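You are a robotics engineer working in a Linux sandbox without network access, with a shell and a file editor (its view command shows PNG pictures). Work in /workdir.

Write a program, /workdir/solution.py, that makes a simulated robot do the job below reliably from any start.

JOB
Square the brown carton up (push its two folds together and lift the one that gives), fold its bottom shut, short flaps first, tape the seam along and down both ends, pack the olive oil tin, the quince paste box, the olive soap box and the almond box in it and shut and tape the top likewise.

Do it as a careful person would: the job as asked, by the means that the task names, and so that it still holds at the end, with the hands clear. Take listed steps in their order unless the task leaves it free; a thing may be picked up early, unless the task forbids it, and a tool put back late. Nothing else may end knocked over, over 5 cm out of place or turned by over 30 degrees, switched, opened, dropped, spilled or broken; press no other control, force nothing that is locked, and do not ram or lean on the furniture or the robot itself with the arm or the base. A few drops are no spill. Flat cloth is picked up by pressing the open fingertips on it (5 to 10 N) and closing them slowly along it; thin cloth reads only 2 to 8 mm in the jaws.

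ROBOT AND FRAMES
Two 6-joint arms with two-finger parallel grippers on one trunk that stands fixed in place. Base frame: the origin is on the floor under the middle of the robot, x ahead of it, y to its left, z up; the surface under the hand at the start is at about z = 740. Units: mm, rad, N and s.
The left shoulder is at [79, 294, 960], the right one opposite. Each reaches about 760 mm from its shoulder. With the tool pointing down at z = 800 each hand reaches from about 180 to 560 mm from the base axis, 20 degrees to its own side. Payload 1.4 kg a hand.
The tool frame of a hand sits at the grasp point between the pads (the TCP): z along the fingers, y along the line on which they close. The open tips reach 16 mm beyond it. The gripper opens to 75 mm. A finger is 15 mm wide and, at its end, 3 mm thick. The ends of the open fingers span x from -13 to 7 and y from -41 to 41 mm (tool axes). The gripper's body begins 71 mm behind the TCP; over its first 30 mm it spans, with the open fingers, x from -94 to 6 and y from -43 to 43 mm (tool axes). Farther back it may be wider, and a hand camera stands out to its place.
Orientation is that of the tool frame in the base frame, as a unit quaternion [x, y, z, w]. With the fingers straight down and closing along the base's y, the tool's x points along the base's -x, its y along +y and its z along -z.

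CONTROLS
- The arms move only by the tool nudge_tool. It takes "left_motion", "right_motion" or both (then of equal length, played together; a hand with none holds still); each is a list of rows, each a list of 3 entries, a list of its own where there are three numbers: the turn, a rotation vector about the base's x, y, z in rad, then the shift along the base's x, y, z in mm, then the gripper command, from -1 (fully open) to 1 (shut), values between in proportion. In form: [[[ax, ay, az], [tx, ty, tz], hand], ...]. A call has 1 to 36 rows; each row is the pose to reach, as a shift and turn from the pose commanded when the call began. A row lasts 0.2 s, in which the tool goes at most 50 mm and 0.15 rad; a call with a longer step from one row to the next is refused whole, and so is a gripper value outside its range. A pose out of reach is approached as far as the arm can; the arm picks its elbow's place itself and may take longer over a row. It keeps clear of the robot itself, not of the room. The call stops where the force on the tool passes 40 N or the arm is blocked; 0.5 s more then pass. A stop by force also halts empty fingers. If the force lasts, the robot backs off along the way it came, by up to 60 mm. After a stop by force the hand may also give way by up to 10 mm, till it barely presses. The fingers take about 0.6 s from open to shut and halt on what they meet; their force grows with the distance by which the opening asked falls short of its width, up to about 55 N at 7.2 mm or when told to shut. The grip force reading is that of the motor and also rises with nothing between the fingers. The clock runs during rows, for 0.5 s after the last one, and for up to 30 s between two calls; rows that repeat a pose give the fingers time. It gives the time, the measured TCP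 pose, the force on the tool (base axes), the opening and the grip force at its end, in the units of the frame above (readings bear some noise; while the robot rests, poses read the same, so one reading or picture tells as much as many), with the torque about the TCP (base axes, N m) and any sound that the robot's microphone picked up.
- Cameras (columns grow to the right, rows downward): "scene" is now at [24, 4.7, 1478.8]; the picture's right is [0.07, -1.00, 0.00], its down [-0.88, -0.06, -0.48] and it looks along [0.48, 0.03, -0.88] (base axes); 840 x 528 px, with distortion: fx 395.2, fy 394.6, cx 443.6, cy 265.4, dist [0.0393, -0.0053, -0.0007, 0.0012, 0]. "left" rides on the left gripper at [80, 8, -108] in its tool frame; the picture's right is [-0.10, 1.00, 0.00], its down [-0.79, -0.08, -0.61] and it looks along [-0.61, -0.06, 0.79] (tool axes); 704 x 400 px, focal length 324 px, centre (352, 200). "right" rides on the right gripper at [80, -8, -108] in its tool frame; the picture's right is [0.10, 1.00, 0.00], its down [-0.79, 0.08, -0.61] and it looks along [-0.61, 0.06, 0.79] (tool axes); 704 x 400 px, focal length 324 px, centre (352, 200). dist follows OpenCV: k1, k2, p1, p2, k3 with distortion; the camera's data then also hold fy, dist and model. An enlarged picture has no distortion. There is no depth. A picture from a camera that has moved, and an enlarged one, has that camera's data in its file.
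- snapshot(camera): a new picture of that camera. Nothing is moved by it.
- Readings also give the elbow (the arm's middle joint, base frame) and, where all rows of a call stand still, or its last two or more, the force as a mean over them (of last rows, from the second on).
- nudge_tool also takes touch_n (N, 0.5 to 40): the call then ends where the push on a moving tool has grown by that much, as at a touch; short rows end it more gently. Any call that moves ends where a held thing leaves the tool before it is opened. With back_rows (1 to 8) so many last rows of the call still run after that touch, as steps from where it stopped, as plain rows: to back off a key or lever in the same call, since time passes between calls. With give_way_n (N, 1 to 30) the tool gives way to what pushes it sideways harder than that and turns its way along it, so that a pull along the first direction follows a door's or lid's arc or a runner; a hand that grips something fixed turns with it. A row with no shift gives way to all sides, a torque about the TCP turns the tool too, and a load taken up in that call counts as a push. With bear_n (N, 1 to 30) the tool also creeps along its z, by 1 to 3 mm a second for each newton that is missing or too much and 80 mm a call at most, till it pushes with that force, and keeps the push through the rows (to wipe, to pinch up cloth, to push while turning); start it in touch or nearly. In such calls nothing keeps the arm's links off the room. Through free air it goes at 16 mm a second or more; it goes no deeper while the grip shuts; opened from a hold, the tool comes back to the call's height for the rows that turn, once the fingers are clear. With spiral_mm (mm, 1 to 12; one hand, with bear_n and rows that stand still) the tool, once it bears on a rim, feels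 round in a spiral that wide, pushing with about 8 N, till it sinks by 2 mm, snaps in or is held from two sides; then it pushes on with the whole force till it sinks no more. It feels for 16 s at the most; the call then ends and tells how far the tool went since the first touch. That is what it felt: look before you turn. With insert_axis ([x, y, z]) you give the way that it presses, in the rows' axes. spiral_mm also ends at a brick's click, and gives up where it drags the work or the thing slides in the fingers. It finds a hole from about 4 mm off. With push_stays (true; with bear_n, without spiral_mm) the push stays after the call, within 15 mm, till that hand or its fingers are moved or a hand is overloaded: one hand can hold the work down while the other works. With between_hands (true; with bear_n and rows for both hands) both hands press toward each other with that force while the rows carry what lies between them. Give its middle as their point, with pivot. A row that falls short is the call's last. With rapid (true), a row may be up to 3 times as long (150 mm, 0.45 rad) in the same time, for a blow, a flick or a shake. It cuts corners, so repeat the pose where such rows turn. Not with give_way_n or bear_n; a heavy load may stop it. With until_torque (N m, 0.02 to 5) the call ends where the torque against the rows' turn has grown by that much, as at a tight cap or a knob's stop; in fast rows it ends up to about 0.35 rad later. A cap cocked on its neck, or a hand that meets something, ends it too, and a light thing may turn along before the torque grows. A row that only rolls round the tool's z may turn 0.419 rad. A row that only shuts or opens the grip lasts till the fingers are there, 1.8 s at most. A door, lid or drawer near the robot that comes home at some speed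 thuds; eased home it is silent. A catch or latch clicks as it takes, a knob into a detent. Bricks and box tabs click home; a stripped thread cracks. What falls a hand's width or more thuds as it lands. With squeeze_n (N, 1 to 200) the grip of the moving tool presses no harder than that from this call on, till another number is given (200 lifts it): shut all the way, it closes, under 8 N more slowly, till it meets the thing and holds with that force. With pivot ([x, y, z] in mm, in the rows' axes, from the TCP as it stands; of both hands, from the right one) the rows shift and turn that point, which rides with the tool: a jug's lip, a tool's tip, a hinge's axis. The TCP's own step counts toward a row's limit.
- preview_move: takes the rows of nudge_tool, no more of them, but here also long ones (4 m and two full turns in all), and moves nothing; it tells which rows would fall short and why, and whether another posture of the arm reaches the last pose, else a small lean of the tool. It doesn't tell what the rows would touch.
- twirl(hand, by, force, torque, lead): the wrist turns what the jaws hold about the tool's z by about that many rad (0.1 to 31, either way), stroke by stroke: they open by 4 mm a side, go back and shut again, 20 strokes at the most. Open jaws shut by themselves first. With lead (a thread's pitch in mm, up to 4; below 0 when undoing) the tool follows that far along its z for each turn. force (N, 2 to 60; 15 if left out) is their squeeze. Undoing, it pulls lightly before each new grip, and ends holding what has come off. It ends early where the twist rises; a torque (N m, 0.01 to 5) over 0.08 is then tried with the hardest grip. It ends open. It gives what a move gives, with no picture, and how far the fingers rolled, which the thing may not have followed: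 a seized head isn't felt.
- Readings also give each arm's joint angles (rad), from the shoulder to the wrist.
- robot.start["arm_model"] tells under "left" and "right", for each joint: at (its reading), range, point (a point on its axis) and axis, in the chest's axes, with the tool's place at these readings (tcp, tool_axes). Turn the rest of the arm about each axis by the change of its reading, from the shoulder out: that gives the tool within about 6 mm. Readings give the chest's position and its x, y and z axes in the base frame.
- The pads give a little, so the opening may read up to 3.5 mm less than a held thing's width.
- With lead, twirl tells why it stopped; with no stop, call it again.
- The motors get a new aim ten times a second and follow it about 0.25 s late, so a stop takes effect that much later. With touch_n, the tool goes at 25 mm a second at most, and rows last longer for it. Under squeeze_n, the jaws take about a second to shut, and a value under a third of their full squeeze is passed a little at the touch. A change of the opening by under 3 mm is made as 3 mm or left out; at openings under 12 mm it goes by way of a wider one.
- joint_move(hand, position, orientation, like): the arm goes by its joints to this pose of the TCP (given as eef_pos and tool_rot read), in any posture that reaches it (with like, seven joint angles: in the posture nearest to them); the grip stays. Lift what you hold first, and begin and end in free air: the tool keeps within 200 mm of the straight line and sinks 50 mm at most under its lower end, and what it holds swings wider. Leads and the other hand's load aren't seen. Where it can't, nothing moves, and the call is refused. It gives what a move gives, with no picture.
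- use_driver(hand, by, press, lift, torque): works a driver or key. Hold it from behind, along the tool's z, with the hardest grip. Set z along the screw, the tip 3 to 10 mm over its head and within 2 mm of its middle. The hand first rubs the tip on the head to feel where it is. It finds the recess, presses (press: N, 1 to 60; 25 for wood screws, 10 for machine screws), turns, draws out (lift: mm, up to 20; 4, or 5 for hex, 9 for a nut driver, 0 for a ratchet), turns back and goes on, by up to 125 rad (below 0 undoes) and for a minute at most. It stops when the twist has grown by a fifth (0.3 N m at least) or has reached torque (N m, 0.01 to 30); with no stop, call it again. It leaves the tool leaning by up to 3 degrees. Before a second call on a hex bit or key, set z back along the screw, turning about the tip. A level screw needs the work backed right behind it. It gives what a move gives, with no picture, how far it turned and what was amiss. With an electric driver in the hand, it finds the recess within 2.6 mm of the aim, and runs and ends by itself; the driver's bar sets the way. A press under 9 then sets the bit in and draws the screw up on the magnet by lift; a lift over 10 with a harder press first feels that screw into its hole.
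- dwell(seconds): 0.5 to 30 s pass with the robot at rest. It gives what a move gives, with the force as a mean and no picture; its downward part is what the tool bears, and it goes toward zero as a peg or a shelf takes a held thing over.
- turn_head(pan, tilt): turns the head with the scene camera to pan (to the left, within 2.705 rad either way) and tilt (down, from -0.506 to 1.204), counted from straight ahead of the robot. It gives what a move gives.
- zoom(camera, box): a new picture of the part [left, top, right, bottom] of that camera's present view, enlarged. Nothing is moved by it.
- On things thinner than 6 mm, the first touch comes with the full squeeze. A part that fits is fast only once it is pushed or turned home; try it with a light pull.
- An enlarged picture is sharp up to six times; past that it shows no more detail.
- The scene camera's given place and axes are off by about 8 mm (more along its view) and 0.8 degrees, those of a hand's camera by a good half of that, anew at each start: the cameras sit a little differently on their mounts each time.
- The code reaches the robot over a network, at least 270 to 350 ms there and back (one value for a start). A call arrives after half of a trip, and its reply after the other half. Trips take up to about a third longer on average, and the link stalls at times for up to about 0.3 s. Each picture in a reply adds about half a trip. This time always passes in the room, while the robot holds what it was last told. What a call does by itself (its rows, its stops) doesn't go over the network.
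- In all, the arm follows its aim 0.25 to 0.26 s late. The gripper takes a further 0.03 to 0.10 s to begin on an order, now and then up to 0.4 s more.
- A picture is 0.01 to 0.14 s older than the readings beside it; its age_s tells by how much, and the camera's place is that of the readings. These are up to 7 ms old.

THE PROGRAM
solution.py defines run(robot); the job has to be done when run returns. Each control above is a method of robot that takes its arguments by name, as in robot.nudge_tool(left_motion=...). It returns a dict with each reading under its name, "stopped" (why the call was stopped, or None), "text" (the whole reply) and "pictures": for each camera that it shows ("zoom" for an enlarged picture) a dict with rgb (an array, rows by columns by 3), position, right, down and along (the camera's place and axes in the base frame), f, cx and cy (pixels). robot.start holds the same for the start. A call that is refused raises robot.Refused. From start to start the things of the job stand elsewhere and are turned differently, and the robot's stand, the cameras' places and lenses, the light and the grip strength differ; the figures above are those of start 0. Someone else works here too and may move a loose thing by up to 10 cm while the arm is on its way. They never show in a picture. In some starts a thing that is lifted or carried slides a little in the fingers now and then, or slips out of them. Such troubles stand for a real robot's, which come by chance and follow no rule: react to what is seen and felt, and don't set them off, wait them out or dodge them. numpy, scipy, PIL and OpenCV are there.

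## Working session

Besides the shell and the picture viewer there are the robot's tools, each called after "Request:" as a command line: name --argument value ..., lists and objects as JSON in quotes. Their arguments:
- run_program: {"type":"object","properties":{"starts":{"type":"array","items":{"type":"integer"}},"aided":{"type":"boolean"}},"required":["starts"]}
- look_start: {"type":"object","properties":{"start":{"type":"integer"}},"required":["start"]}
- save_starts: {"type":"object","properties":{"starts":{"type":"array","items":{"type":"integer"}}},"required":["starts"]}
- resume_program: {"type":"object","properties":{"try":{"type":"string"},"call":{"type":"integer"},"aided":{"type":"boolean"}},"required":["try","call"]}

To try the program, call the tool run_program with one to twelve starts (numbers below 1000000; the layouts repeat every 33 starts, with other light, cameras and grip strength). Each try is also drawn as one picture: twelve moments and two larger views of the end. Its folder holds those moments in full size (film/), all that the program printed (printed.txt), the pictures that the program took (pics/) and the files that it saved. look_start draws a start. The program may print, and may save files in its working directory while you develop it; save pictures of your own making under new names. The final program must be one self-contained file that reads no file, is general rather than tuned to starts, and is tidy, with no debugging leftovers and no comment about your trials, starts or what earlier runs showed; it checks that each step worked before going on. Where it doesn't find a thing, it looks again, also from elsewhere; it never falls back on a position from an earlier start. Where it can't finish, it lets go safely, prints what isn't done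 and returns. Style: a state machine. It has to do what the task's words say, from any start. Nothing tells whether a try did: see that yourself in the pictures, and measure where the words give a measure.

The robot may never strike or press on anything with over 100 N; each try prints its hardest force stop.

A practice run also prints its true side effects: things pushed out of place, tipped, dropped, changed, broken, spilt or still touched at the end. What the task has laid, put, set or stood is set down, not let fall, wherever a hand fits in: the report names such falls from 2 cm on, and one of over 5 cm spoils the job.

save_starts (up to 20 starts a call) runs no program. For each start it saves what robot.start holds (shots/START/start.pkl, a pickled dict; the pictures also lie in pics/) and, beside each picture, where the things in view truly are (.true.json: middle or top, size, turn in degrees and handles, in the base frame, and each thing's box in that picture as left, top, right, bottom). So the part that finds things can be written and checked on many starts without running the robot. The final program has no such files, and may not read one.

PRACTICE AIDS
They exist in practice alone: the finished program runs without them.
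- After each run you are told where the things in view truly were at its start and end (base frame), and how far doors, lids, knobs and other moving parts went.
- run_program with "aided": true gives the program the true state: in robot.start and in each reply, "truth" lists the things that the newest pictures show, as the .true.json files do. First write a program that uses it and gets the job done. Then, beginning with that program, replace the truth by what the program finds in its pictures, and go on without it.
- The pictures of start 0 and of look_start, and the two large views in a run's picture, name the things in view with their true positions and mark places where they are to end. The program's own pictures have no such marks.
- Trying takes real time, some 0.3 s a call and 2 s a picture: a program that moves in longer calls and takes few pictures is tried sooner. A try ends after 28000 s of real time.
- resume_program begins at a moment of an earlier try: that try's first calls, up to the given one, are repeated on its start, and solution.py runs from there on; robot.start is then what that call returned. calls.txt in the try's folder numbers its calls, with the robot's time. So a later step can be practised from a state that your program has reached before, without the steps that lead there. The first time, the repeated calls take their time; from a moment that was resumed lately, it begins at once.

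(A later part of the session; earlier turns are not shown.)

```bash
cd /workdir; cat src/g_job.py src/z_dev.py
```

```text
# ---------------------------------------------------------------------------------------------- the job

class End(NamedTuple):
    """An end of the carton while it is up, and how the carton is handled then."""
    name: str
    hinge: float
    short_limits: dict
    folding: Place
    taping: Place
    clamp: tuple
    up: float


BOTTOM = End('bottom', 916.5, {'left': 152, 'right': 152}, Place(470, -80, 6), Place(430, -72, 53), (885, 7.5), 12)
TOP = End('top', 843.0, {'left': 152, 'right': 108}, Place(474, -80, 4), Place(452, -72, 52), (805, 16), 0)
TUMBLING = Place(460, -40, 10)
FLAPS_UP, SHORT_BENT = (0, 0, 0, 0), (0, 0, 30, 30)
SHORT_IN, LONG_IN, TAPED = (0, 0, 90, 90), (47, 47, 90, 90), (90, 90, 90, 90)


class Job:
    """The state machine. Each state looks, checks what was done before, acts, and names the next state."""

    VISITS = {'clear': 20, 'fetch': 9, 'pack': 30, 'turn_over': 8}

    def __init__(self, robot):
        self.arms, self.eyes = Arms(robot), Eyes(robot)
        self.gun = TapeGun(self.arms)
        self.corner = self.work = self.parking = self.gun_place = self.gun_home = self.carton = self.doubted = None
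        self.card, self.goods, self.shape = [], {}, [FLAT]
        self.end, self.opening = BOTTOM, 0.0

    def run(self):
        state, visits = 'survey', {}
        while state:
            key = state, self.end.name
            visits[key] = visits.get(key, 0) + 1
            if visits[key] > self.VISITS.get(state, 6):
                print(f'Not done: the job stopped at "{state}".')
                return
            try:
                state = self.step(state)
            except Trouble as trouble:
                print(f'{state}: {trouble}')
                self.let_go()
        print('Done.')

    def step(self, state):
        return getattr(self, state)()

    # ---- moving about

    def height(self, points):
        """How high a hand must keep at these points on its way."""
        heights = np.full(len(points), TABLE + 65)
        if self.carton:
            corners, local = np.concatenate(self.shape), self.carton.local(points)
            over = np.all((local > corners.min(0) - 15) & (local < corners.max(0) + 15), axis=1, where=(True, True, False))
            heights[over] = max(corners[:, 2].max() + 15, TABLE + 65)
        return heights

    def go(self, goals, **options):
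        self.arms.travel(goals, self.height, **options)

    def rest(self, *hands):
        goals = {hand: REST[hand] for hand in hands or SIDE if norm(self.arms.told[hand].p - REST[hand].p) > 1}
        if goals:
            self.go(goals)
        for hand in goals:
            self.arms.anchor(hand)

    def let_go(self):
        """Takes the load off, opens the fingers and draws the hands back."""
        arms = self.arms
        slack = {hand: arms.pose(hand).opened(min(arms.gap(hand) + 25, OPEN)) for hand in SIDE}
        with suppress(Trouble):
            arms.move(slack, hold=3, squeeze_n=200)
            arms.move({hand: pose.moved(45 * Z - 30 * pose.R[:, 2]) for hand, pose in slack.items()}, speed=80)
        with suppress(Trouble):
            self.rest()

    def approach(self, goals, solids, **options):
        """Takes the hands to a thing that was just seen. Tells whether it is still there."""
        before = self.eyes.last
        self.go(goals, **options)
        inner = before.mask(solids)
        bared = np.sum(inner * self.eyes.again().table * (1 - before.tinted(160, 214, 0.05)))
        corners = np.concatenate(solids)
        confirmed = np.shape(self.doubted) == corners.shape and np.abs(self.doubted - corners).max() < 6
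        moved = bared > 6 * before.mm(corners[0]) * np.sqrt(inner.sum()) and not confirmed
        self.doubted = corners if moved else None
        return not moved

    # ---- looking

    def solids(self, but=None):
        things = {good: placed(place, [good.solid()]) for good, place in self.goods.items()}
        things['card'] = self.card
        if self.carton:
            things['carton'] = placed(self.carton, self.shape)
        if self.gun_place:
            things['gun'] = gun_solids(self.gun_place)
        return [solid for thing, solids in things.items() if thing != but for solid in solids]

    def hidden(self, view, but=None):
        """Where in a view a thing can't be: on another one, or off the table."""
        near, left = self.corner
        bench = block((near - 90, left - 1350, TABLE), (near + 600, left + 40, TABLE + 50))
        return np.maximum(1 - view.mask([bench]), view.mask(self.solids(but), 3 * view.mm(bench[0])))

    def search(self, name, finder, least, around=None):
        """Runs a finder on a close view round some solids, then on whole views with the head turned about."""
        views = [lambda: self.eyes.close_up(np.concatenate(around), 50)] if around else []
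        for look in views + [lambda pan=pan: self.eyes.view(pan) for pan in (0.0, -0.45, 0.45)]:
            grade, *found = finder(look())
            if grade > least:
                return found
        raise Trouble(f'the {name} is not to be seen')

    def see_flat(self):
        self.carton, = self.search('flat carton', lambda view: find_flat(view, self.hidden(view, 'carton')), 0.7,
                                   self.carton and placed(self.carton, [FLAT]))

    def see_gun(self):
        self.gun_place, = self.search('tape gun', lambda view: find_gun(view, self.hidden(view, 'gun')), 0.4,
                                      self.gun_place and gun_solids(self.gun_place))

    def see_good(self, good, view=None):
        def finder(view):
            return find_good(view, good, self.hidden(view, good))

        grade, place = finder(view) if view else (0, None)
        if grade < 0.55:
            last = good in self.goods and placed(self.goods[good], [good.solid()])
            place, = self.search(good.name, finder, 0.5, last)
        self.goods[good] = place

    def see_goods(self, goods):
        view = self.eyes.view()
        for good in sorted(goods, key=(ALMOND, TIN, QUINCE, SOAP).index):
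            self.see_good(good, view)

    def see_carton(self, shape, values=(), steps=()):
        """Finds the opened carton by the outline that shape(*values) gives it."""
        def finder(view):
            starts = [(self.carton.x + x, self.carton.y + y, self.carton.yaw + yaw, *values)
                      for x in range(-100, 101, 50) for y in range(-100, 101, 50) for yaw in (-30, 0, 30)]
            return fit_carton(view, self.hidden(view, 'carton'), shape, starts, steps)

        self.rest()
        self.carton, values = self.search('carton', finder, 0.6, placed(self.carton, shape(*values)))
        self.shape = shape(*values)
        return values

    def see_standing(self, flaps):
        self.see_carton(lambda: standing(self.end.hinge, flaps))
        return Top(self.carton, self.end.hinge)

    def see_roller(self):
        raise NotImplementedError

    # ---- steps that several states share

    def shift_good(self, shift):
        good, goal, carried = shift
        self.see_good(good)
        start = self.goods[good]
        if carried:
            if self.take_good(good):
                put_down(self.arms, good, goal)
                self.goods[good] = goal
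        else:
            track = [start.toward(goal, share).at(0, 0, TABLE + good.height) for share in np.linspace(0, 1, 7)]
            if self.approach({'left': drag_pose('left', track[0] + 60 * Z)}, placed(start, [good.solid()])):
                drag(self.arms, {'left': track}, 8)
                self.goods[good] = goal

    def take_good(self, good):
        place = self.goods[good]
        there = self.approach({'left': grasp_pose(place, TABLE + good.height + 65).opened(OPEN)}, placed(place, [good.solid()]))
        if there:
            take(self.arms, good, place)
        return there

    def brought(self, goal, mm=16, degrees=7):
        """Tells whether the standing carton is at a place, and moves it there if it is not."""
        if self.carton.near(goal, mm, degrees):
            return True
        end = self.end
        clamp = Clamp(self.arms, 0, *end.clamp)
        if self.approach(clamp.hover(self.carton), placed(self.carton, self.shape[:1])):
            clamp.slide(self.carton, goal, end.up)
            self.carton = goal
        return False

    # ---- the states

    def survey(self):
        self.rest()
        self.eyes.calibrate()
        view = self.eyes.view()
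        self.corner = find_table(view)
        self.see_flat()
        self.card = find_card(view, view.mask(self.solids('card')))
        self.see_gun()
        self.gun_home = self.gun_place
        self.see_goods(GOODS)
        gun_side = np.concatenate(gun_solids(self.gun_place))[:, 1].max()
        self.work = Place(479, max(np.clip(self.corner[1] - 440, -105, -60), gun_side + 285), 0)
        self.parking = Parking(self.corner, self.work, flat_patch(self.carton), [])
        return 'clear'

    def clear(self):
        """Puts the goods aside."""
        self.rest()
        self.see_goods(self.goods)
        shift = self.parking.next_shift(self.goods)
        if shift is None:
            return 'fetch'
        self.shift_good(shift)
        return 'clear'

    def fetch(self):
        """Slides the flat carton between the hands."""
        self.rest()
        self.see_flat()
        start, goal = self.carton, self.work.shifted(0, -75)
        if start.near(goal, 18, 6):
            return 'square'
        far = min([780] + [corners[:, 0].min() - 6 for corners in self.card])
        route = flat_route(start, goal, far, np.concatenate(gun_solids(self.gun_place))[:, 1].max() + 15)
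        across = rot_z(-(start.yaw + route[-1].yaw) / 2)[:2, 1] * 95
        spots = {hand: across * side for hand, side in SIDE.items()}
        if left_reach(start.shifted(*spots['left'])) > 690:
            spots, route = {'right': (0, 0)}, [place._replace(yaw=start.yaw) for place in route[:5]]
        tracks = {hand: [place.at(*spot, TABLE + 10) for place in [start] + route] for hand, spot in spots.items()}
        if self.approach({hand: drag_pose(hand, track[0] + 70 * Z) for hand, track in tracks.items()}, placed(start, [FLAT])):
            drag(self.arms, tracks, 7)
            self.carton = route[-1]
        return 'fetch'

    def square(self):
        wall = self.carton.shifted(0, 75)
        if not self.approach(fold_poses(wall, TABLE + 75), placed(self.carton, [FLAT])):
            return 'fetch'
        square_up(self.arms, wall, 142)
        self.carton, self.shape = wall.shifted(0, 15), sleeve(80)
        return 'stand'

    def stand(self):
        self.opening, = self.see_carton(sleeve, [80], [8])
        if self.approach(end_flap_poses(self.carton, self.opening, 42, 110), placed(self.carton, self.shape)):
            stand_up(self.arms, self.carton, self.opening, BOTTOM.folding)
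            self.carton, self.shape = BOTTOM.folding, standing(BOTTOM.hinge, FLAPS_UP)
            return 'start_short'
        return 'stand'

    def start_short(self):
        top = self.see_standing(FLAPS_UP)
        if self.approach({hand: top.fork(hand, 0, off=20, up=40) for hand in SIDE}, placed(self.carton, self.shape[:1])):
            start_short(self.arms, top)
            return 'fold_short'
        return 'start_short'

    def fold_short(self):
        top = self.see_standing(FLAPS_UP if self.end is TOP else SHORT_BENT)
        if (self.end is BOTTOM or self.brought(self.end.folding)) and self.approach(
                {hand: top.short_flap(hand, 0, off=30) for hand in SIDE}, placed(self.carton, self.shape[:1])):
            fold_short(self.arms, top, self.end.short_limits)
            return 'fold_long'
        return 'fold_short'

    def fold_long(self):
        top = self.see_standing(SHORT_IN)
        if self.approach({'left': top.pinch(0, 50, back=65), 'right': top.prod(-62, 45)},
                                                                   placed(self.carton, self.shape[:1])):
            fold_long(self.arms, top)
            return 'tape'
        return 'fold_long'

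    def tape(self):
        top = self.see_standing(LONG_IN)
        if not self.brought(self.end.taping, 16, 5):
            return 'tape'
        self.see_gun()
        if not self.approach({'right': self.gun.at_handle(self.gun_place, 100).opened(OPEN)}, gun_solids(self.gun_place)[:1]):
            return 'tape'
        self.go({'left': top.astride(100, 0)})
        self.arms.move({'left': [top.astride(50, 0), top.astride(8, 6), top.astride()]}, speed=80, hold=1)
        self.gun.take(self.gun_place)
        self.shape, self.gun_place = standing(self.end.hinge, TAPED), None
        self.go({'right': self.gun.over(top, -175, 50, 80)}, turn=29)
        self.arms.move({'right': self.gun.hover(top)}, hold=2)
        self.gun.correct(self.see_roller())
        self.gun.tape(top)
        return 'lay_gun'

    def lay_gun(self):
        self.go({'right': self.gun.lying(self.gun_home, 100)}, turn=29)
        self.gun.lay(self.gun_home)
        self.gun_place = self.gun_home
        return 'check_tape'

    def check_tape(self):
        self.see_standing(TAPED)
        self.see_gun()
        return 'turn_over' if self.end is BOTTOM else None

    def turn_over(self):
        self.see_standing(TAPED)
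        if self.brought(TUMBLING, 30, 12):
            clamp = Clamp(self.arms, -52, 858, 7.5)
            if self.approach(clamp.hover(self.carton), placed(self.carton, self.shape[:1])):
                goal = TUMBLING.shifted(-40, 0)
                clamp.tumble(self.carton, goal.shifted(47, 0), 950, 870)
                self.carton, self.shape = goal, ON_SIDE
                return 'turn_upright'
        return 'turn_over'

    def turn_upright(self):
        self.see_carton(lambda: ON_SIDE)
        clamp = Clamp(self.arms, -35, 803, 7.5)
        if not self.approach(clamp.hover(self.carton), placed(self.carton, self.shape)):
            return 'turn_upright'
        goal = Place(440, -10, 4)
        clamp.tumble(self.carton, goal.shifted(20, 0), 878, 830)
        self.end, self.carton, self.shape = TOP, goal, standing(TOP.hinge, FLAPS_UP)
        patch = Patch(*PACKING, HALF_WIDE, HALF_LONG + 5)
        self.parking = Parking(self.corner, None, patch, [patch])
        return 'pack'

    def pack(self):
        self.see_standing(FLAPS_UP)
        if not self.goods:
            return 'fold_short'
        if self.brought(PACKING, 16, 6):
            self.see_goods(self.goods)
            shift = self.parking.next_shift(self.goods)
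            good = next(good for good in GOODS if good in self.goods)
            if shift:
                self.shift_good(shift)
            else:
                self.see_good(good)
                if self.take_good(good):
                    stow(self.arms, good, self.carton)
                    del self.goods[good]
        return 'pack'


def run(robot):
    Job(robot).run()


import sys, builtins, pickle, json, io, traceback
np.set_printoptions(suppress=True,precision=1,linewidth=200)
def print(*a):
    with open('log.txt','a') as f: builtins.print(*a,file=f)
class Spy:
    def __init__(s,robot): s._r=robot; s.start=robot.start; s.Refused=robot.Refused; s.n=0; s.truth={}; s.tag=''; s.t=0; s.job=None; s.all={}
    def __getattr__(s,name):
        f=getattr(s._r,name)
        def call(**k):
            s.n+=1; r=f(**k); s.t=r.get('t',s.t)
            if name in('snapshot','zoom'):
                tr=r.get('truth',[]); tr=tr if isinstance(tr,list) else tr.get('things',[])
                s.truth={t['name']:t for t in tr}; s.all.update(s.truth); j=s.job
                with open('shots.jsonl','a') as o: o.write(json.dumps(dict(n=s.n,tag=s.tag,end=j.end.name,mount=j.eyes.mount.tolist(),white=None if j.eyes.white is None else j.eyes.white.tolist(),truth=s.truth,carton=j.carton and list(map(float,j.carton)),poses={h:[j.arms.pose(h).p.tolist(),j.arms.pose(h).R.tolist()] for h in SIDE}))+'\n')
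            elif name!='turn_head':
                ex=[l[:110] if 'reach' not in l else l[:260] for l in r['text'].split('\n') if l and not l.startswith(('stops so','t:','left_','right_','chest','head pan','left joints','right joints'))]
                if ex: print('   >>',s.n,*ex)
            return r
        return call
class P_(pickle.Pickler):
    def persistent_id(s,o):
        if isinstance(o,Spy): return 'spy'
        if isinstance(o,type) and globals().get(o.__name__) is o and o.__module__==__name__: return o.__name__
        if o is BOTTOM: return 'BOTTOM'
        if o is TOP: return 'TOP'
def true_carton(T):
    f=T.get('brown carton')
    if not f: return None
    p=Place(*f['centre'][:2],wrap(f['yaw']+90)); z=f['centre'][2]
    w=rot_z(p.yaw)@X; p=p._replace(yaw=wrap(p.yaw,180))
    if z<760: return Place(p.x,p.y,wrap(f['yaw']+90)) if abs(f['tilt'])<45 and 'flat' in T else p
    if z>880: return p
    return p.shifted(76.7 if z>840 else -76.7,0)
def flaps(T): return ' '.join(''.join(w[0] for w in n.split()[2:])+f"={t['now']:.0f}" for n,t in sorted(T.items()) if 'now' in t and 'carton' in n)
class Dev(Job):
    same=0
    def step(s,state):
        spy=s.arms.robot; spy.tag=state
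        with open(f'state_{spy.n}.pkl','wb') as f: P_(f).dump((state,s.__dict__,spy.all))
        print(f'[{spy.n} t{spy.t:.0f}]',state)
        if STOP and STOP==state+(':'+s.end.name)*(':' in STOP) and spy.n>RESUME[1]: s.rest(); s.eyes.close_up(np.concatenate(placed(s.carton,s.shape))); print('   ',true_carton(spy.truth),flaps(spy.truth)); return None
        s.same=s.same+1 if getattr(s,'prev',0)==(state,len(s.goods)) else 0; s.prev=state,len(s.goods)
        if s.same>(12 if state=='clear' else 5): raise ValueError('loop')
        if s.resumed: state,s.resumed=s.resumed,None; return state
        return super().step(state)
    def let_go(s):
        super().let_go(); s.troubles=getattr(s,'troubles',0)+1
        if s.troubles>=TROUBLES: s.eyes.view(); raise ValueError('troubles')
    def search(s,name,finder,least,around=None):
        def f(v):
            r=finder(v); s.grade=r[0]
            if r[0]<=least: print('    low grade',name,round(r[0],2),r[1] and vec(*r[1]))
            return r
        return super().search(name,f,least,around)
    def cmp(s,name,est,tr,extra='',always=True,per=180):
        if tr is None: print('   ',name,vec(*est),'no truth'); return est
        e=vec(est.x-tr.x,est.y-tr.y,wrap(est.yaw-tr.yaw,per)); bad=norm(e[:2])>8 or abs(e[2])>5
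        if always or bad: print('   ',name,vec(*tr).round(),'err',e,f'g{s.grade:.2f}',extra,'BAD'*bool(bad))
        return tr if FIX and (norm(e[:2])>10 or abs(e[2])>8) else est
    def see_flat(s):
        super().see_flat(); t=s.arms.robot.truth.get('brown carton')
        s.carton=s.cmp('flat',s.carton,t and Place(*t['centre'][:2],t['yaw']).shifted(75,0,90),per=360)
    def see_good(s,g,view=None):
        s.grade=0; super().see_good(g,view); t=s.arms.robot.truth.get(g.name)
        if t: s.goods[g]=s.cmp(g.name,s.goods[g],Place(*t['centre'][:2],t['yaw']),f"tilt{t['tilt']}",False)
    def see_carton(s,*a):
        v=super().see_carton(*a); T=s.arms.robot.truth; s.carton=s.cmp('carton',s.carton,true_carton(T),f"{v if len(v) else ''} t{T.get('brown carton',{}).get('tilt')} {flaps(T)}"); return v
    def see_gun(s):
        super().see_gun(); t=s.arms.robot.truth.get('green tape gun')
        s.cmp('gun',s.gun_place.shifted(141,-51,-180),t and Place(*t['centre'][:2],t['yaw']),f"tilt{t and t['tilt']}")
    def shift_good(s,sh):
        print('    shift',sh.good.name,'carry' if sh.carried else 'drag',vec(*s.goods[sh.good]).round(),vec(*sh.goal).round()); super().shift_good(sh)
    def approach(s,*a,**k):
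        r=super().approach(*a,**k)
        if not r: print('    moved!',s.arms.robot.n)
        return r
    def true_roller(s):
        r,G=s.gun.felt(); g=s.arms.robot.truth.get('green tape gun')
        if not g: return None
        psi=bearing(G[:,2])+90; t=rot_z(psi)@X; d=vec(*g['handles'][0])-g['centre']; al=bearing((d@t,d[2]))+8.7
        G2=rot(t,90-g['tilt'])@rot_z(psi-90)@rot_x(al)@np.roll(np.eye(3),1,0); true=vec(*g['centre'])-G2@vec(137,55,0)
        print('    roller off',(true-r)@s.carton.R,'slope',round(al),'tilt',g['tilt']); return true
    def see_roller(s):
        r,G=s.gun.felt(); s.eyes.close_up(r+np.concatenate([ROLL,ROLLER])@G.T); t=s.true_roller(); s.arms.robot.snapshot(camera='right'); return t
def run(robot):
    spy=Spy(robot)
    if RESUME[0]:
        class U(pickle.Unpickler):
            def persistent_load(s,k): return spy if k=='spy' else globals()[k]
        state,d,spy.all=U(open(f'{RESUME[0]}/state_{RESUME[1]}.pkl','rb')).load(); job=Dev.__new__(Dev); job.__dict__={**Job(spy).__dict__,**d}; job.resumed=RESUME[2] or state; spy.n=RESUME[1]
    else: job=Dev(spy); job.resumed=None
    spy.job=job
    try: job.run()
    except Exception: print(traceback.format_exc()[-(600,60)[isinstance(sys.exc_info()[1],ValueError)]:])
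```

```bash
cd /workdir; cat src/f_moves.py
```

```text
# ---------------------------------------------------------------------------------------------- moving the goods

GRIP_DEPTH = 17.0
GRIP_TILT = 7.0
GOODS_SQUEEZE = 20


def grasp_pose(place, z):
    """The left hand with its fingertips at a height, closing across the place's x axis."""
    point = place.at(0, 0, z)
    heading = outward('left', point)
    return tips_at(point, upright('left', point, aim(heading + wrap(place.yaw - heading, 180), GRIP_TILT), spare=3))


def take(arms, good, place):
    """Takes a good from above, beginning over it, and lifts it."""
    z = TABLE + good.height - GRIP_DEPTH
    arms.move({'left': grasp_pose(place, z + 32)}, speed=100, hold=1)
    arms.move({'left': grasp_pose(place, z).moved(arms.lag('left'))}, speed=60, hold=1)
    arms.grip({'left': SHUT}, hold=5, squeeze=GOODS_SQUEEZE)
    check_held(arms, good)
    arms.move({'left': grasp_pose(place, z + 62)}, speed=100, hold=1)
    check_held(arms, good)


def check_held(arms, good):
    if abs(arms.gap('left') - good.width + 1) > 5:
        raise Trouble(f'the {good.name} is not between the fingers')


def put_down(arms, good, place):
    z = TABLE + good.height - GRIP_DEPTH
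    arms.travel({'left': grasp_pose(place, z + 62)}, lambda points: TABLE + good.height + 40, speed=150)
    check_held(arms, good)
    lag = arms.lag('left')
    arms.move({'left': [grasp_pose(place, z + rise).moved(lag) for rise in (10, -10)]}, speed=60, hold=1)
    arms.move({'left': grasp_pose(place, z).moved(lag * (1, 1, 0)).opened(OPEN)}, hold=3, squeeze_n=200)
    arms.move({'left': grasp_pose(place, z + 70)}, speed=100)


def drag_pose(hand, point):
    """The shut hand with its fingertips at a point. The left one has its camera to the side, to reach far."""
    R = aim(outward(hand, point), 0) @ rot_z(70 if hand == 'left' else 0)
    return tips_at(point, upright(hand, point, R, 25, 12), SHUT)


def drag(arms, tracks, force):
    """Presses the fingertips on a thing, beginning over it, and draws each hand along its track of points."""
    def poses(index, up=0.0, firm=0.0, pull=0.0):
        result = {}
        for hand, track in tracks.items():
            point, way = track[index] + Z * up, track[index] - track[index - 1]
            load = force * (pull * way / max(norm(way), 1) - firm * Z)
            result[hand] = loaded(hand, drag_pose(hand, point), (load, point))
        return result

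    arms.move(poses(0, 18), speed=100, hold=1)
    arms.move({hand: [poses(0, -3)[hand].moved(arms.lag(hand)), poses(0, 0, 1)[hand]] for hand in tracks}, speed=60, hold=1)
    ends = {hand: arms.pose(hand).tips + track[-1] - track[0] for hand, track in tracks.items()}
    path = [poses(index, 0, 1, 0.4) for index in range(1, len(next(iter(tracks.values()))))]
    arms.move({hand: [step[hand] for step in path] for hand in tracks}, speed=70, hold=1)
    for _ in range(2):
        short = {hand: (end - arms.pose(hand).tips) * (1, 1, 0) for hand, end in ends.items()}
        if max(map(norm, short.values())) > 5:
            arms.move({hand: arms.told[hand].moved(np.clip(short[hand], -25, 25)) for hand in tracks}, speed=50, hold=1)
    arms.move({hand: [poses(-1, up)[hand] for up in (0, 75)] for hand in tracks}, speed=100)


# Each good goes into the near (-1) or the far (1) row of the carton, onto a floor of this height.
STOWAGE = {TIN: (-1, 747), QUINCE: (1, 747), SOAP: (-1, 747 + TIN.height), ALMOND: (1, 747 + QUINCE.height)}


def stow_pose(good, carton, x, y, floor, lean=0.0):
    point = carton.at(x, y, floor + good.height - GRIP_DEPTH)
    R = carton.R @ rot_y(-lean) @ aim(-90, GRIP_TILT)
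    return tips_at(point, R if lean else upright('left', point, R))


def stow(arms, good, carton):
    """Brings the held good over the flaps and sets it down inside the carton."""
    row, floor = STOWAGE[good]
    x, lean = (42, 16.6) if row > 0 else (-35, -11)

    def pose(x, z, y=-24, lean=0.0):
        return stow_pose(good, carton, x, y, z, lean)

    start = carton.local(arms.told['left'].tips)
    arms.travel({'left': pose(np.clip(start[0], -100, 20), 930, max(start[1], 230))}, lambda points: TABLE + 80)
    arms.move({'left': [pose(0, 935, 100), pose(0, 935, -10)]}, speed=120, hold=1)
    check_held(arms, good)
    arms.move({'left': [pose(0, 880, -10), pose(0, 845, -15)]}, speed=100, hold=1)
    lag = arms.lag('left')
    down = [pose(10 * row, 830, lean=lean / 2), pose(x, max(802, floor + 22), lean=lean)]
    arms.move({'left': [p.moved(lag) for p in down]}, speed=60, hold=1)
    down = [pose(x, floor + 8, lean=lean), pose(x - 2 * row, floor - 8, lean=lean)]
    arms.move({'left': [p.moved(lag) for p in down]}, speed=40, hold=1)
    arms.move({'left': pose(x - 4 * row, floor + 4, lean=lean).opened(good.width + 9)}, hold=3, squeeze_n=200)
    arms.move({'left': [pose(x - 8 * row, floor + 30, lean=lean * 0.9), pose(10 * row, max(floor + 50, 835), lean=lean / 3),
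                        pose(0, 870, -10), pose(0, 925, -10), pose(0, 925, 200)]}, speed=100)


# ---------------------------------------------------------------------------------------------- opening the carton

def fold_poses(carton, z):
    """The shut hands just outside the two folds of the flat carton; `carton` is its lower long wall."""
    return {'left': tips_at(carton.at(0, 125, z), aim(carton.yaw, 0, -40), SHUT),
            'right': tips_at(carton.at(0, -275, z), aim(carton.yaw, 0), SHUT)}


def square_up(arms, carton, over):
    """Pushes the folds together, lifts the right one and bends it past square, so that it stays open."""
    left = carton.R @ Y
    arms.move(fold_poses(carton, TABLE + 20), speed=100, hold=1)
    down = fold_poses(carton, TABLE)
    lags = {hand: arms.lag(hand) for hand in SIDE}
    arms.move({hand: loaded(hand, pose, (-3 * Z, pose.tips)).moved(lags[hand]) for hand, pose in down.items()},
              speed=50, hold=1)
    folds = {hand: np.append(down[hand].tips[:2], arms.pose(hand).tips[2]) - 14 * SIDE[hand] * left for hand in SIDE}

    def brace(force, lean=-40):
        return pressing('left', folds['left'], aim(carton.yaw, 0, lean), -force * left - 3 * Z)

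    def push(force, rise=0.0, up=0.0):
        return pressing('right', folds['right'] + Z * rise, down['right'].R, force * left + up * Z)

    arms.move({'left': brace(3), 'right': push(3, up=-1)}, speed=40, hold=1)
    arms.move({'left': brace(24), 'right': push(24)}, speed=60, hold=1)
    hinge = carton.at(0, carton.local(arms.pose('right').tips)[1] + 144, TABLE + 4)
    arms.move({'right': push(24, 35, 2)}, speed=30, hold=1)

    def bend(angle, firm=1, off=0):
        R = aim(carton.yaw, ramp(angle, [30, 100], [0, 31.5]), -ramp(angle, [60, 120], [0, 28.6]))
        out, on = Z * sin(angle) - left * cos(angle), Z * cos(angle) + left * sin(angle)
        point = hinge + out * 152 + R[:, 2] * ramp(angle, [20, 90], [10, 16]) - R[:, 1] * (8 + off)
        force = on * ramp(angle, [90, 115], [1.5, 2.5]) - out * ramp(angle, [20, 50, 90, 115, 140], [10, 5, 3, 5, 3])
        return pressing('right', point, R, force * firm)

    arms.move({'left': brace(10), 'right': bend(22)}, speed=60)
    arms.move({'left': brace(5), 'right': [bend(angle) for angle in (30, 40, 50)]}, speed=60)
    arms.move({'left': brace(2, -63), 'right': [bend(angle) for angle in (60, 70, 80, 90)]}, speed=80)
    arms.move({'right': [bend(angle) for angle in (100, 110, 122)]}, speed=80)
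    arms.move({'left': [arms.told['left'].moved(left * out + Z * up) for out, up in ((8, 25), (30, 60), (170, 100))]})
    arms.move({'right': [bend(angle) for angle in np.linspace(122, over, 5)]}, speed=60, hold=2)
    arms.move({'right': [bend(angle, 0) for angle in np.linspace(over, 70, 7)[1:]] + [bend(70, 0, 30)]}, speed=80)


def end_flap_poses(carton, opening, back, up):
    """The hands before the short flaps at the near end of the lying carton."""
    skew = 64 * cos(opening) / sin(opening)
    return {hand: tips_at(carton.at(-96 - back, 111.5 * side - skew, TABLE + 64 + up), aim(carton.yaw, 70), 45)
            for hand, side in SIDE.items()}


def stand_up(arms, carton, opening, goal):
    """Takes the lying carton by its near short flaps and tips it onto its far end."""
    arms.move({hand: [end_flap_poses(carton, opening, back, up)[hand] for back, up in ((38, 65), (28, 15), (0, 0))]
               for hand in SIDE}, speed=100, hold=1)
    arms.grip(dict.fromkeys(SIDE, SHUT), squeeze=8)
    check_pinched(arms, SIDE)
    first, last = carton.shifted(116, 0), goal.shifted(-90, -5)

    def pose(hand, tipped, tilt, lift=-2.0):
        edge = first.toward(last, min(tipped / 55, 1))
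        point = edge.at(0, 0, TABLE + lift) + edge.R @ rot_y(tipped) @ vec(-215, 111.5 * SIDE[hand], 68)
        return tips_at(point, aim(edge.yaw, tilt))

    arms.move({hand: [pose(hand, tipped, 70 - tipped, ramp(tipped, [0, 10, 45, 55], [5, 15, 15, -2]))
                      for tipped in np.linspace(0, 55, 8)] for hand in SIDE}, speed=100, turn=23, hold=1)
    for hand in SIDE:
        arms.move({hand: [arms.told[hand].opened(20)] * 3 + [pose(hand, 55, 52), pose(hand, 55, 52).opened(SHUT)]}, hold=4)
    arms.move({hand: [pose(hand, tipped, 107 - tipped) for tipped in np.linspace(55, 90, 5)] for hand in SIDE},
              speed=80, hold=1)
    arms.grip(dict.fromkeys(SIDE, 45))
    arms.move({hand: [Pose(arms.told[hand].p + goal.R @ shift, aim(goal.yaw, tilt))
                      for shift, tilt in (((-25, 0, 70), 32), ((-40, 70 * side, 75), 40))] for hand, side in SIDE.items()},
              speed=80)


def check_pinched(arms, hands):
    if not all(1.2 < arms.gap(hand) < 9 for hand in hands):
        raise Trouble('the fingers missed a flap')


# ---------------------------------------------------------------------------------------------- moving the carton

def clamp_pose(hand, carton, x, z, gap=0.0, force=0.0, lift=0.0, back=0.0):
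    """The shut hand at its end wall of the carton, or a gap off it and drawn back."""
    side, k = SIDE[hand], ramp(carton.yaw, [15, 53], [0, 1])
    if hand == 'left':
        R, away = aim(-80 - 40 * k, 60), vec(0, 0.2, 0.7)
    else:
        R, away = aim(55 - 25 * k - 0.15 * k * back, 60, 17 * k - 0.1 * k * back), vec(-0.8 * k, 0.2 * k - 0.2, 0.8 - 0.35 * k)
    R = carton.R @ R
    pose = Pose(carton.at(*(vec(x, side * (HALF_LONG + gap), z) + away * back)) - R @ (-6, 0, TIP), R, SHUT)
    return loaded(hand, pose, (carton.R @ (0, -side * force, lift), pose.tips))


class Clamp:
    """Holds the carton between the fingertips of both hands, by its end walls."""

    def __init__(self, arms, x, z, force):
        self.arms, self.x, self.z, self.force = arms, x, z, force
        self.lags = dict.fromkeys(SIDE, np.zeros(3))

    def pose(self, hand, carton, up=0.0, **options):
        return clamp_pose(hand, carton, self.x, self.z + up, **options).moved(self.lags[hand])

    def hover(self, carton):
        return {hand: self.pose(hand, carton, gap=25, back=90) for hand in SIDE}

    def close(self, carton):
        self.arms.move({hand: [self.pose(hand, carton, gap=18, back=15), self.pose(hand, carton, gap=10)]
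                        for hand in SIDE}, speed=100, hold=1)
        self.lags = {hand: self.arms.lag(hand) for hand in SIDE}
        self.arms.move({hand: [self.pose(hand, carton), self.pose(hand, carton, force=self.force)] for hand in SIDE},
                       speed=60, hold=1)
        self.check()

    def tips(self):
        return [pose.p + pose.R @ (-6, 0, TIP) for pose in map(self.arms.pose, SIDE)]

    def check(self):
        left, right = self.tips()
        if not 190 < norm(left - right) < 260:
            raise Trouble('the carton is not between the hands')

    def felt(self):
        left, right = self.tips()
        return np.append((left + right)[:2] / 2, bearing(left - right))

    def open(self, carton, up=0.0):
        self.arms.move({hand: [self.pose(hand, carton, up), self.pose(hand, carton, up, gap=20),
                               self.pose(hand, carton, up, gap=25, back=90)] for hand in SIDE}, speed=80)

    def slide(self, start, goal, up):
        """Moves the carton, and makes up for what the soft arms fall short by."""
        self.close(start)
        first, lead, done = self.felt(), np.zeros(3), 0.0

        def pose(hand, share):
            carton = start.toward(goal, share)
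            twist = -carton.R @ X * SIDE[hand] * HALF_LONG * np.radians(lead[2])
            return self.pose(hand, carton, up, force=self.force, lift=1).moved(np.append(lead[:2], 0) + twist)

        for share in (0.35, 0.7, 1, 1, 1):
            self.arms.move({hand: [pose(hand, s) for s in np.linspace(done, share, 3)] for hand in SIDE},
                           speed=60, turn=17, hold=1)
            self.check()
            short, done = first + (np.array(goal) - start) * share - self.felt(), share
            if share == 1 and norm(short[:2]) < 4 and abs(short[2]) < 1.5:
                break
            lead = np.clip(lead + short * (0.8, 0.8, 1.2), (-35, -35, -17), (35, 35, 17))
        if up:
            self.arms.move({hand: self.pose(hand, goal, -4, force=self.force) for hand in SIDE}, speed=60, hold=1)
        self.open(goal)

    def tumble(self, start, goal, high, end):
        """Lifts the carton by its near side, so that it swings over between the fingertips, and sets it down."""
        self.close(start)
        self.arms.move({hand: [self.pose(hand, start.toward(goal, share), (high - self.z) * share, force=self.force, lift=0.5)
                               for share in (0.25, 0.5, 0.75, 1)] for hand in SIDE}, speed=60, turn=23, hold=2)
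        self.check()
        self.arms.move({hand: self.pose(hand, goal, end - 8 - self.z, force=self.force) for hand in SIDE}, speed=50, hold=1)
        self.open(goal, end - self.z)


# ---------------------------------------------------------------------------------------------- folding

class Top:
    """Poses over the upper end of the standing carton, in its axes and from the height of its long hinges."""

    def __init__(self, carton, z):
        self.carton, self.z = carton, z

    def at(self, x, y, z):
        return self.carton.at(x, y, self.z + z)

    def press(self, hand, point, R, force=(0, 0, 0), gap=SHUT):
        return pressing(hand, self.at(*point), self.carton.R @ R, self.carton.R @ force, gap)

    @staticmethod
    def on_flap(hinge, inward, angle, radius, off=0.0):
        """A point on a flap's outer face, or off it, and the direction out of that face."""
        out = Z * sin(angle) - inward * cos(angle)
        return hinge + (Z * cos(angle) + inward * sin(angle)) * radius + out * (4 + off), out

    def short_flap(self, hand, angle, force=0.0, off=0.0, radius=None):
        inward = -Y * SIDE[hand]
        point, out = self.on_flap(-112 * inward - 3.5 * Z, inward, angle, radius or ramp(angle, [90, 150], [56, 46]), off)
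        heading = -90 if hand == 'left' else ramp(angle, [0, 90], [55, 65])
        return self.press(hand, point, aim(heading, ramp(angle, [0, 45, 90, 150], [52, 43, 32, 18])), -out * force)

    def fork(self, hand, angle, force=0.0, off=0.0, up=0.0, gap=40):
        """The open hand astride its short flap, with the pad of the outer finger on it."""
        inward, R = -Y * SIDE[hand], aim(0, 15, -32 * SIDE[hand])
        point, out = self.on_flap(-112 * inward - 3.5 * Z - 4 * SIDE[hand] * X, inward, angle, 56, off - 2)
        return self.press(hand, point + Z * up - R[:, 1] * SIDE[hand] * gap / 2, R, -out * force, gap)

    def pinch(self, angle, gap, down=0.0, brace=0.0, back=0.0):
        """The left hand with the far flap between its fingers."""
        point, _ = self.on_flap(vec(77, 85 + back, 0), -X, angle, 34, -4)
        return self.press('left', point, rot_y(-angle) @ aim(-90, 76), (-brace, -0.08 * down, -down), gap)

    def prod(self, y, z, force=0.0):
        """The right hand over the right short flap."""
        return self.press('right', (-20, y, z), aim(80, 55), -Z * force)

    def near_flap(self, angle, force=0.0, off=0.0, y=55, radius=48, down=0.0):
        point, out = self.on_flap(vec(-77, y, 0), X, angle, radius, off)
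        return self.press('right', point, aim(0, ramp(angle, [0, 90], [55, 48])), -out * force - Z * down)

    def astride(self, z=4.0, down=13.0, brace=0.0, y=75):
        """The left hand with a finger on each long flap."""
        return self.press('left', (0, y, z), aim(-90, 45), (0, -brace, -down), OPEN)

    def beside_seam(self, z=4.0, down=13.0, brace=0.0, x=24, y=10, heading=-146, tilt=60):
        """The shut left hand on the far flap, out of the tape gun's way."""
        return self.press('left', (x, y, z), aim(heading, tilt), (0, -brace, -down))


def start_short(arms, top):
    """Bends the short flaps half in with the pads. On the smooth fingertips the open sleeve would slip and collapse."""
    arms.move({hand: top.fork(hand, 0, off=10) for hand in SIDE}, speed=80, hold=1)
    arms.move({hand: [top.fork(hand, angle, min(angle / 2, 6.5)) for angle in np.linspace(0, 70, 8)] for hand in SIDE},
              speed=80, hold=2)
    arms.move({hand: [top.fork(hand, 35), top.fork(hand, 15, off=10), top.fork(hand, 0, off=25, up=45)] for hand in SIDE},
              speed=100)


def fold_short(arms, top, limits):
    """Folds the short flaps in, beyond shut, so that they stay down."""
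    def pose(hand, angle, firm):
        angle = min(angle, limits[hand])
        return top.short_flap(hand, angle, firm * ramp(angle, [0, 15, 50, 90, 150], [0, 6, 5, 4, 6]))

    most = max(limits.values())
    arms.move({hand: [pose(hand, angle, 1) for angle in np.linspace(0, most, 12)] for hand in SIDE}, speed=80, hold=15)
    arms.move({hand: [pose(hand, angle, 0) for angle in np.linspace(most, 90, 4)] + [top.short_flap(hand, 70, 0, 70, 30)]
               for hand in SIDE}, speed=100)


def fold_long(arms, top):
    """Rolls the far flap down with the left hand and pushes the near one over with the right, creasing both."""
    arms.move({'left': top.pinch(0, 50), 'right': top.prod(-62, 20)}, speed=80, hold=1)
    arms.grip({'left': SHUT}, hold=4, squeeze=40)
    check_pinched(arms, ['left'])
    arms.move({'left': top.pinch(0, SHUT, 7), 'right': top.prod(-62, -12, 2)}, speed=80, hold=1)
    arms.move({'left': [top.pinch(angle, SHUT, 7) for angle in np.linspace(12, 84, 7)] + [top.pinch(84, SHUT, 8)]},
              speed=80, turn=29, hold=1)
    arms.move({'right': [top.prod(-70, 60), top.near_flap(0, 0, 0, -60, 140), top.near_flap(0, 0, 50, -20, 130),
                         top.near_flap(0, 0, 35, 20, 70), top.near_flap(0, 0, 25)]}, hold=1)
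    stages = ((0, 0, 0), (5, 4, 3), (10, 8, 7), (15, 12, 10), (20, 15, 10), (35, 11, 7), (50, 8, 5), (65, 6, 3))
    arms.move({'left': [top.pinch(84, SHUT, 8, brace) for _, _, brace in stages],
               'right': [top.near_flap(angle, force) for angle, force, _ in stages]}, speed=60, hold=10)
    arms.move({'left': [top.pinch(angle, SHUT, down) for angle, down in ((84, 6), (60, 4), (46, 1))],
               'right': top.near_flap(65, down=6)}, speed=100, hold=1)
    arms.move({'left': top.pinch(46, 30)}, hold=3, squeeze_n=200)
    arms.move({'left': top.pinch(46, 30, back=60), 'right': top.near_flap(90, y=40, down=10)}, hold=8)
    arms.move({'right': [top.near_flap(90), top.near_flap(60, off=5), top.near_flap(45, off=55)]}, speed=100)


# ---------------------------------------------------------------------------------------------- taping

GUN_GRIP, GUN_GRIP_AXES = vec(180, 38, 6), rot_y(-15) @ rot_z(180)
GUN_WEIGHT, GUN_MIDDLE = 4.3, vec(130, 45, 0)


class TapeGun:
    """The tape gun in the right hand."""

    def __init__(self, arms):
        self.arms, self.grip = arms, GUN_GRIP

    def pose(self, roller, G, force=np.zeros(3), carried=1.0):
        pose = Pose(roller + G @ self.grip, G @ GUN_GRIP_AXES)
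        return loaded('right', pose, (force, roller), (Z * GUN_WEIGHT * carried, roller + G @ GUN_MIDDLE))

    def felt(self):
        """The roller's place and the gun's axes by the arm's readings."""
        pose = self.arms.pose('right')
        G = pose.R @ GUN_GRIP_AXES.T
        return pose.p - G @ self.grip, G

    def correct(self, roller):
        """Takes in where the roller truly is."""
        felt, G = self.felt()
        self.grip = self.grip - G.T @ (roller - felt)

    def at_handle(self, place, up=0.0):
        """The hand at the handle of the lying gun, askew by as much as the wrist needs."""
        roller, G = lying_gun(place)
        for skew in range(35):
            pose = Pose(roller + G @ self.grip, rot_z(skew) @ G @ GUN_GRIP_AXES)
            if min(margin('right', pose.moved(Z * z)) for z in (0, 100)) > 3:
                break
        return pose.moved(Z * up)

    def lying(self, place, up, carried=1.0):
        pose = self.at_handle(place, up)
        return loaded('right', pose, (Z * GUN_WEIGHT * carried, pose.p + lying_gun(place)[1] @ (GUN_MIDDLE - self.grip)))

    def take(self, place):
        self.arms.move({'right': self.at_handle(place, 30)}, speed=100, hold=1)
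        self.arms.move({'right': self.at_handle(place).moved(self.arms.lag('right'))}, speed=60, hold=1)
        self.arms.grip({'right': SHUT}, hold=4)
        self.check()
        self.arms.move({'right': self.lying(place, 100)}, speed=100, hold=1)
        self.check()

    def check(self):
        if not 17 < self.arms.gap('right') < 32:
            raise Trouble('the tape gun is not between the fingers')

    def lay(self, place):
        self.arms.move({'right': [self.lying(place, 10), self.lying(place, -6, 0)]}, speed=80, hold=1)
        self.arms.grip({'right': OPEN})
        self.arms.move({'right': self.at_handle(place, 110)}, speed=100)
        self.grip = GUN_GRIP

    def over(self, top, y, z, slope, push=0.0, up=0.0):
        """The roller in the plane of the seam, and the handle at a slope."""
        G = top.carton.R @ rot_x(slope) @ np.roll(np.eye(3), 1, 0)
        return self.pose(top.at(-2, y, z + 1.5), G, top.carton.R @ vec(0, push, up))

    def hover(self, top):
        return self.over(top, -150, 30, 86)

    def tape(self, top):
        """Rolls the tape up the right end, along the seam and down the left end, and cuts it."""
        arms = self.arms

        def at(*values):
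            return self.over(top, *values)

        def roller_y():
            return top.carton.local(self.felt()[0])[1]

        arms.move({'right': [at(-152, -50, 88), at(-145, -58, 88)]}, speed=80, hold=1)
        arms.move({'right': at(-128, -62, 88)}, speed=60)
        arms.move({'right': at(-126, -62, 88, 6), 'left': top.astride(brace=6)}, speed=60, hold=1)
        wall = roller_y()
        arms.move({'right': at(-126, -22, 88, 6, 2.5)}, speed=50, hold=1)
        for z in (10, 18, 26):
            arms.move({'right': [at(-126, z - 18, 86, 3, 2.5), at(-126, z, 84, 2.5, 2)], 'left': top.astride(brace=3)},
                      speed=50, hold=1)
            if roller_y() > wall + 14:
                break
        arms.move({'right': [at(-108, z + 6, 82, 2), at(-102, 12, 80, 1.5, -8)]}, speed=60, hold=1)
        arms.move({'right': at(-50, 12, 79, 2, -8)}, speed=50, hold=1)
        arms.move({'right': at(-50, 12, 79, 2, -11),
                   'left': [top.astride(down=0), top.astride(40, 0, y=100), top.beside_seam(45, 0, 0, 90, 70, -140),
                            top.beside_seam(45, 0, 0, 100, 30, -148, 62)]}, speed=120, hold=1)
        arms.move({'right': [at(10, 12, 60, 2, -11), at(70, 12, 46, 2, -11)]}, speed=50, hold=1)
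        arms.move({'left': [top.beside_seam(35, 0, x=40), top.beside_seam(10, 0), top.beside_seam()]}, speed=100, hold=1)
        arms.move({'right': [at(95, 14, 40, 2, -7), at(106, 14, 38, 2, -5), at(120, 8, 36, 2, -3)]}, speed=50, hold=1)
        arms.move({'right': [at(130, -15, 36, 0, -2), at(129, -20, 36, -5, -2)],
                   'left': [top.beside_seam(), top.beside_seam(brace=-3)]}, speed=50, hold=1)
        arms.move({'right': [at(129, -45, 36, -5, -2), at(129, -64, 41, -5, -2)]}, speed=50, hold=1)
        for slope in (48, 56, 64):
            arms.move({'right': at(129, -64, slope, -5)}, speed=50, hold=1)
            if 'snap' in arms.reply['text']:
                break
        arms.move({'right': at(150, -60, slope), 'left': top.beside_seam()}, speed=50, hold=1)
        arms.move({'left': [top.beside_seam(down=0), top.beside_seam(50, 0, x=90)]}, speed=100)
        arms.move({'right': [at(165, 40, 70), at(100, 100, 80), at(-100, 100, 85)]}, speed=120)
```

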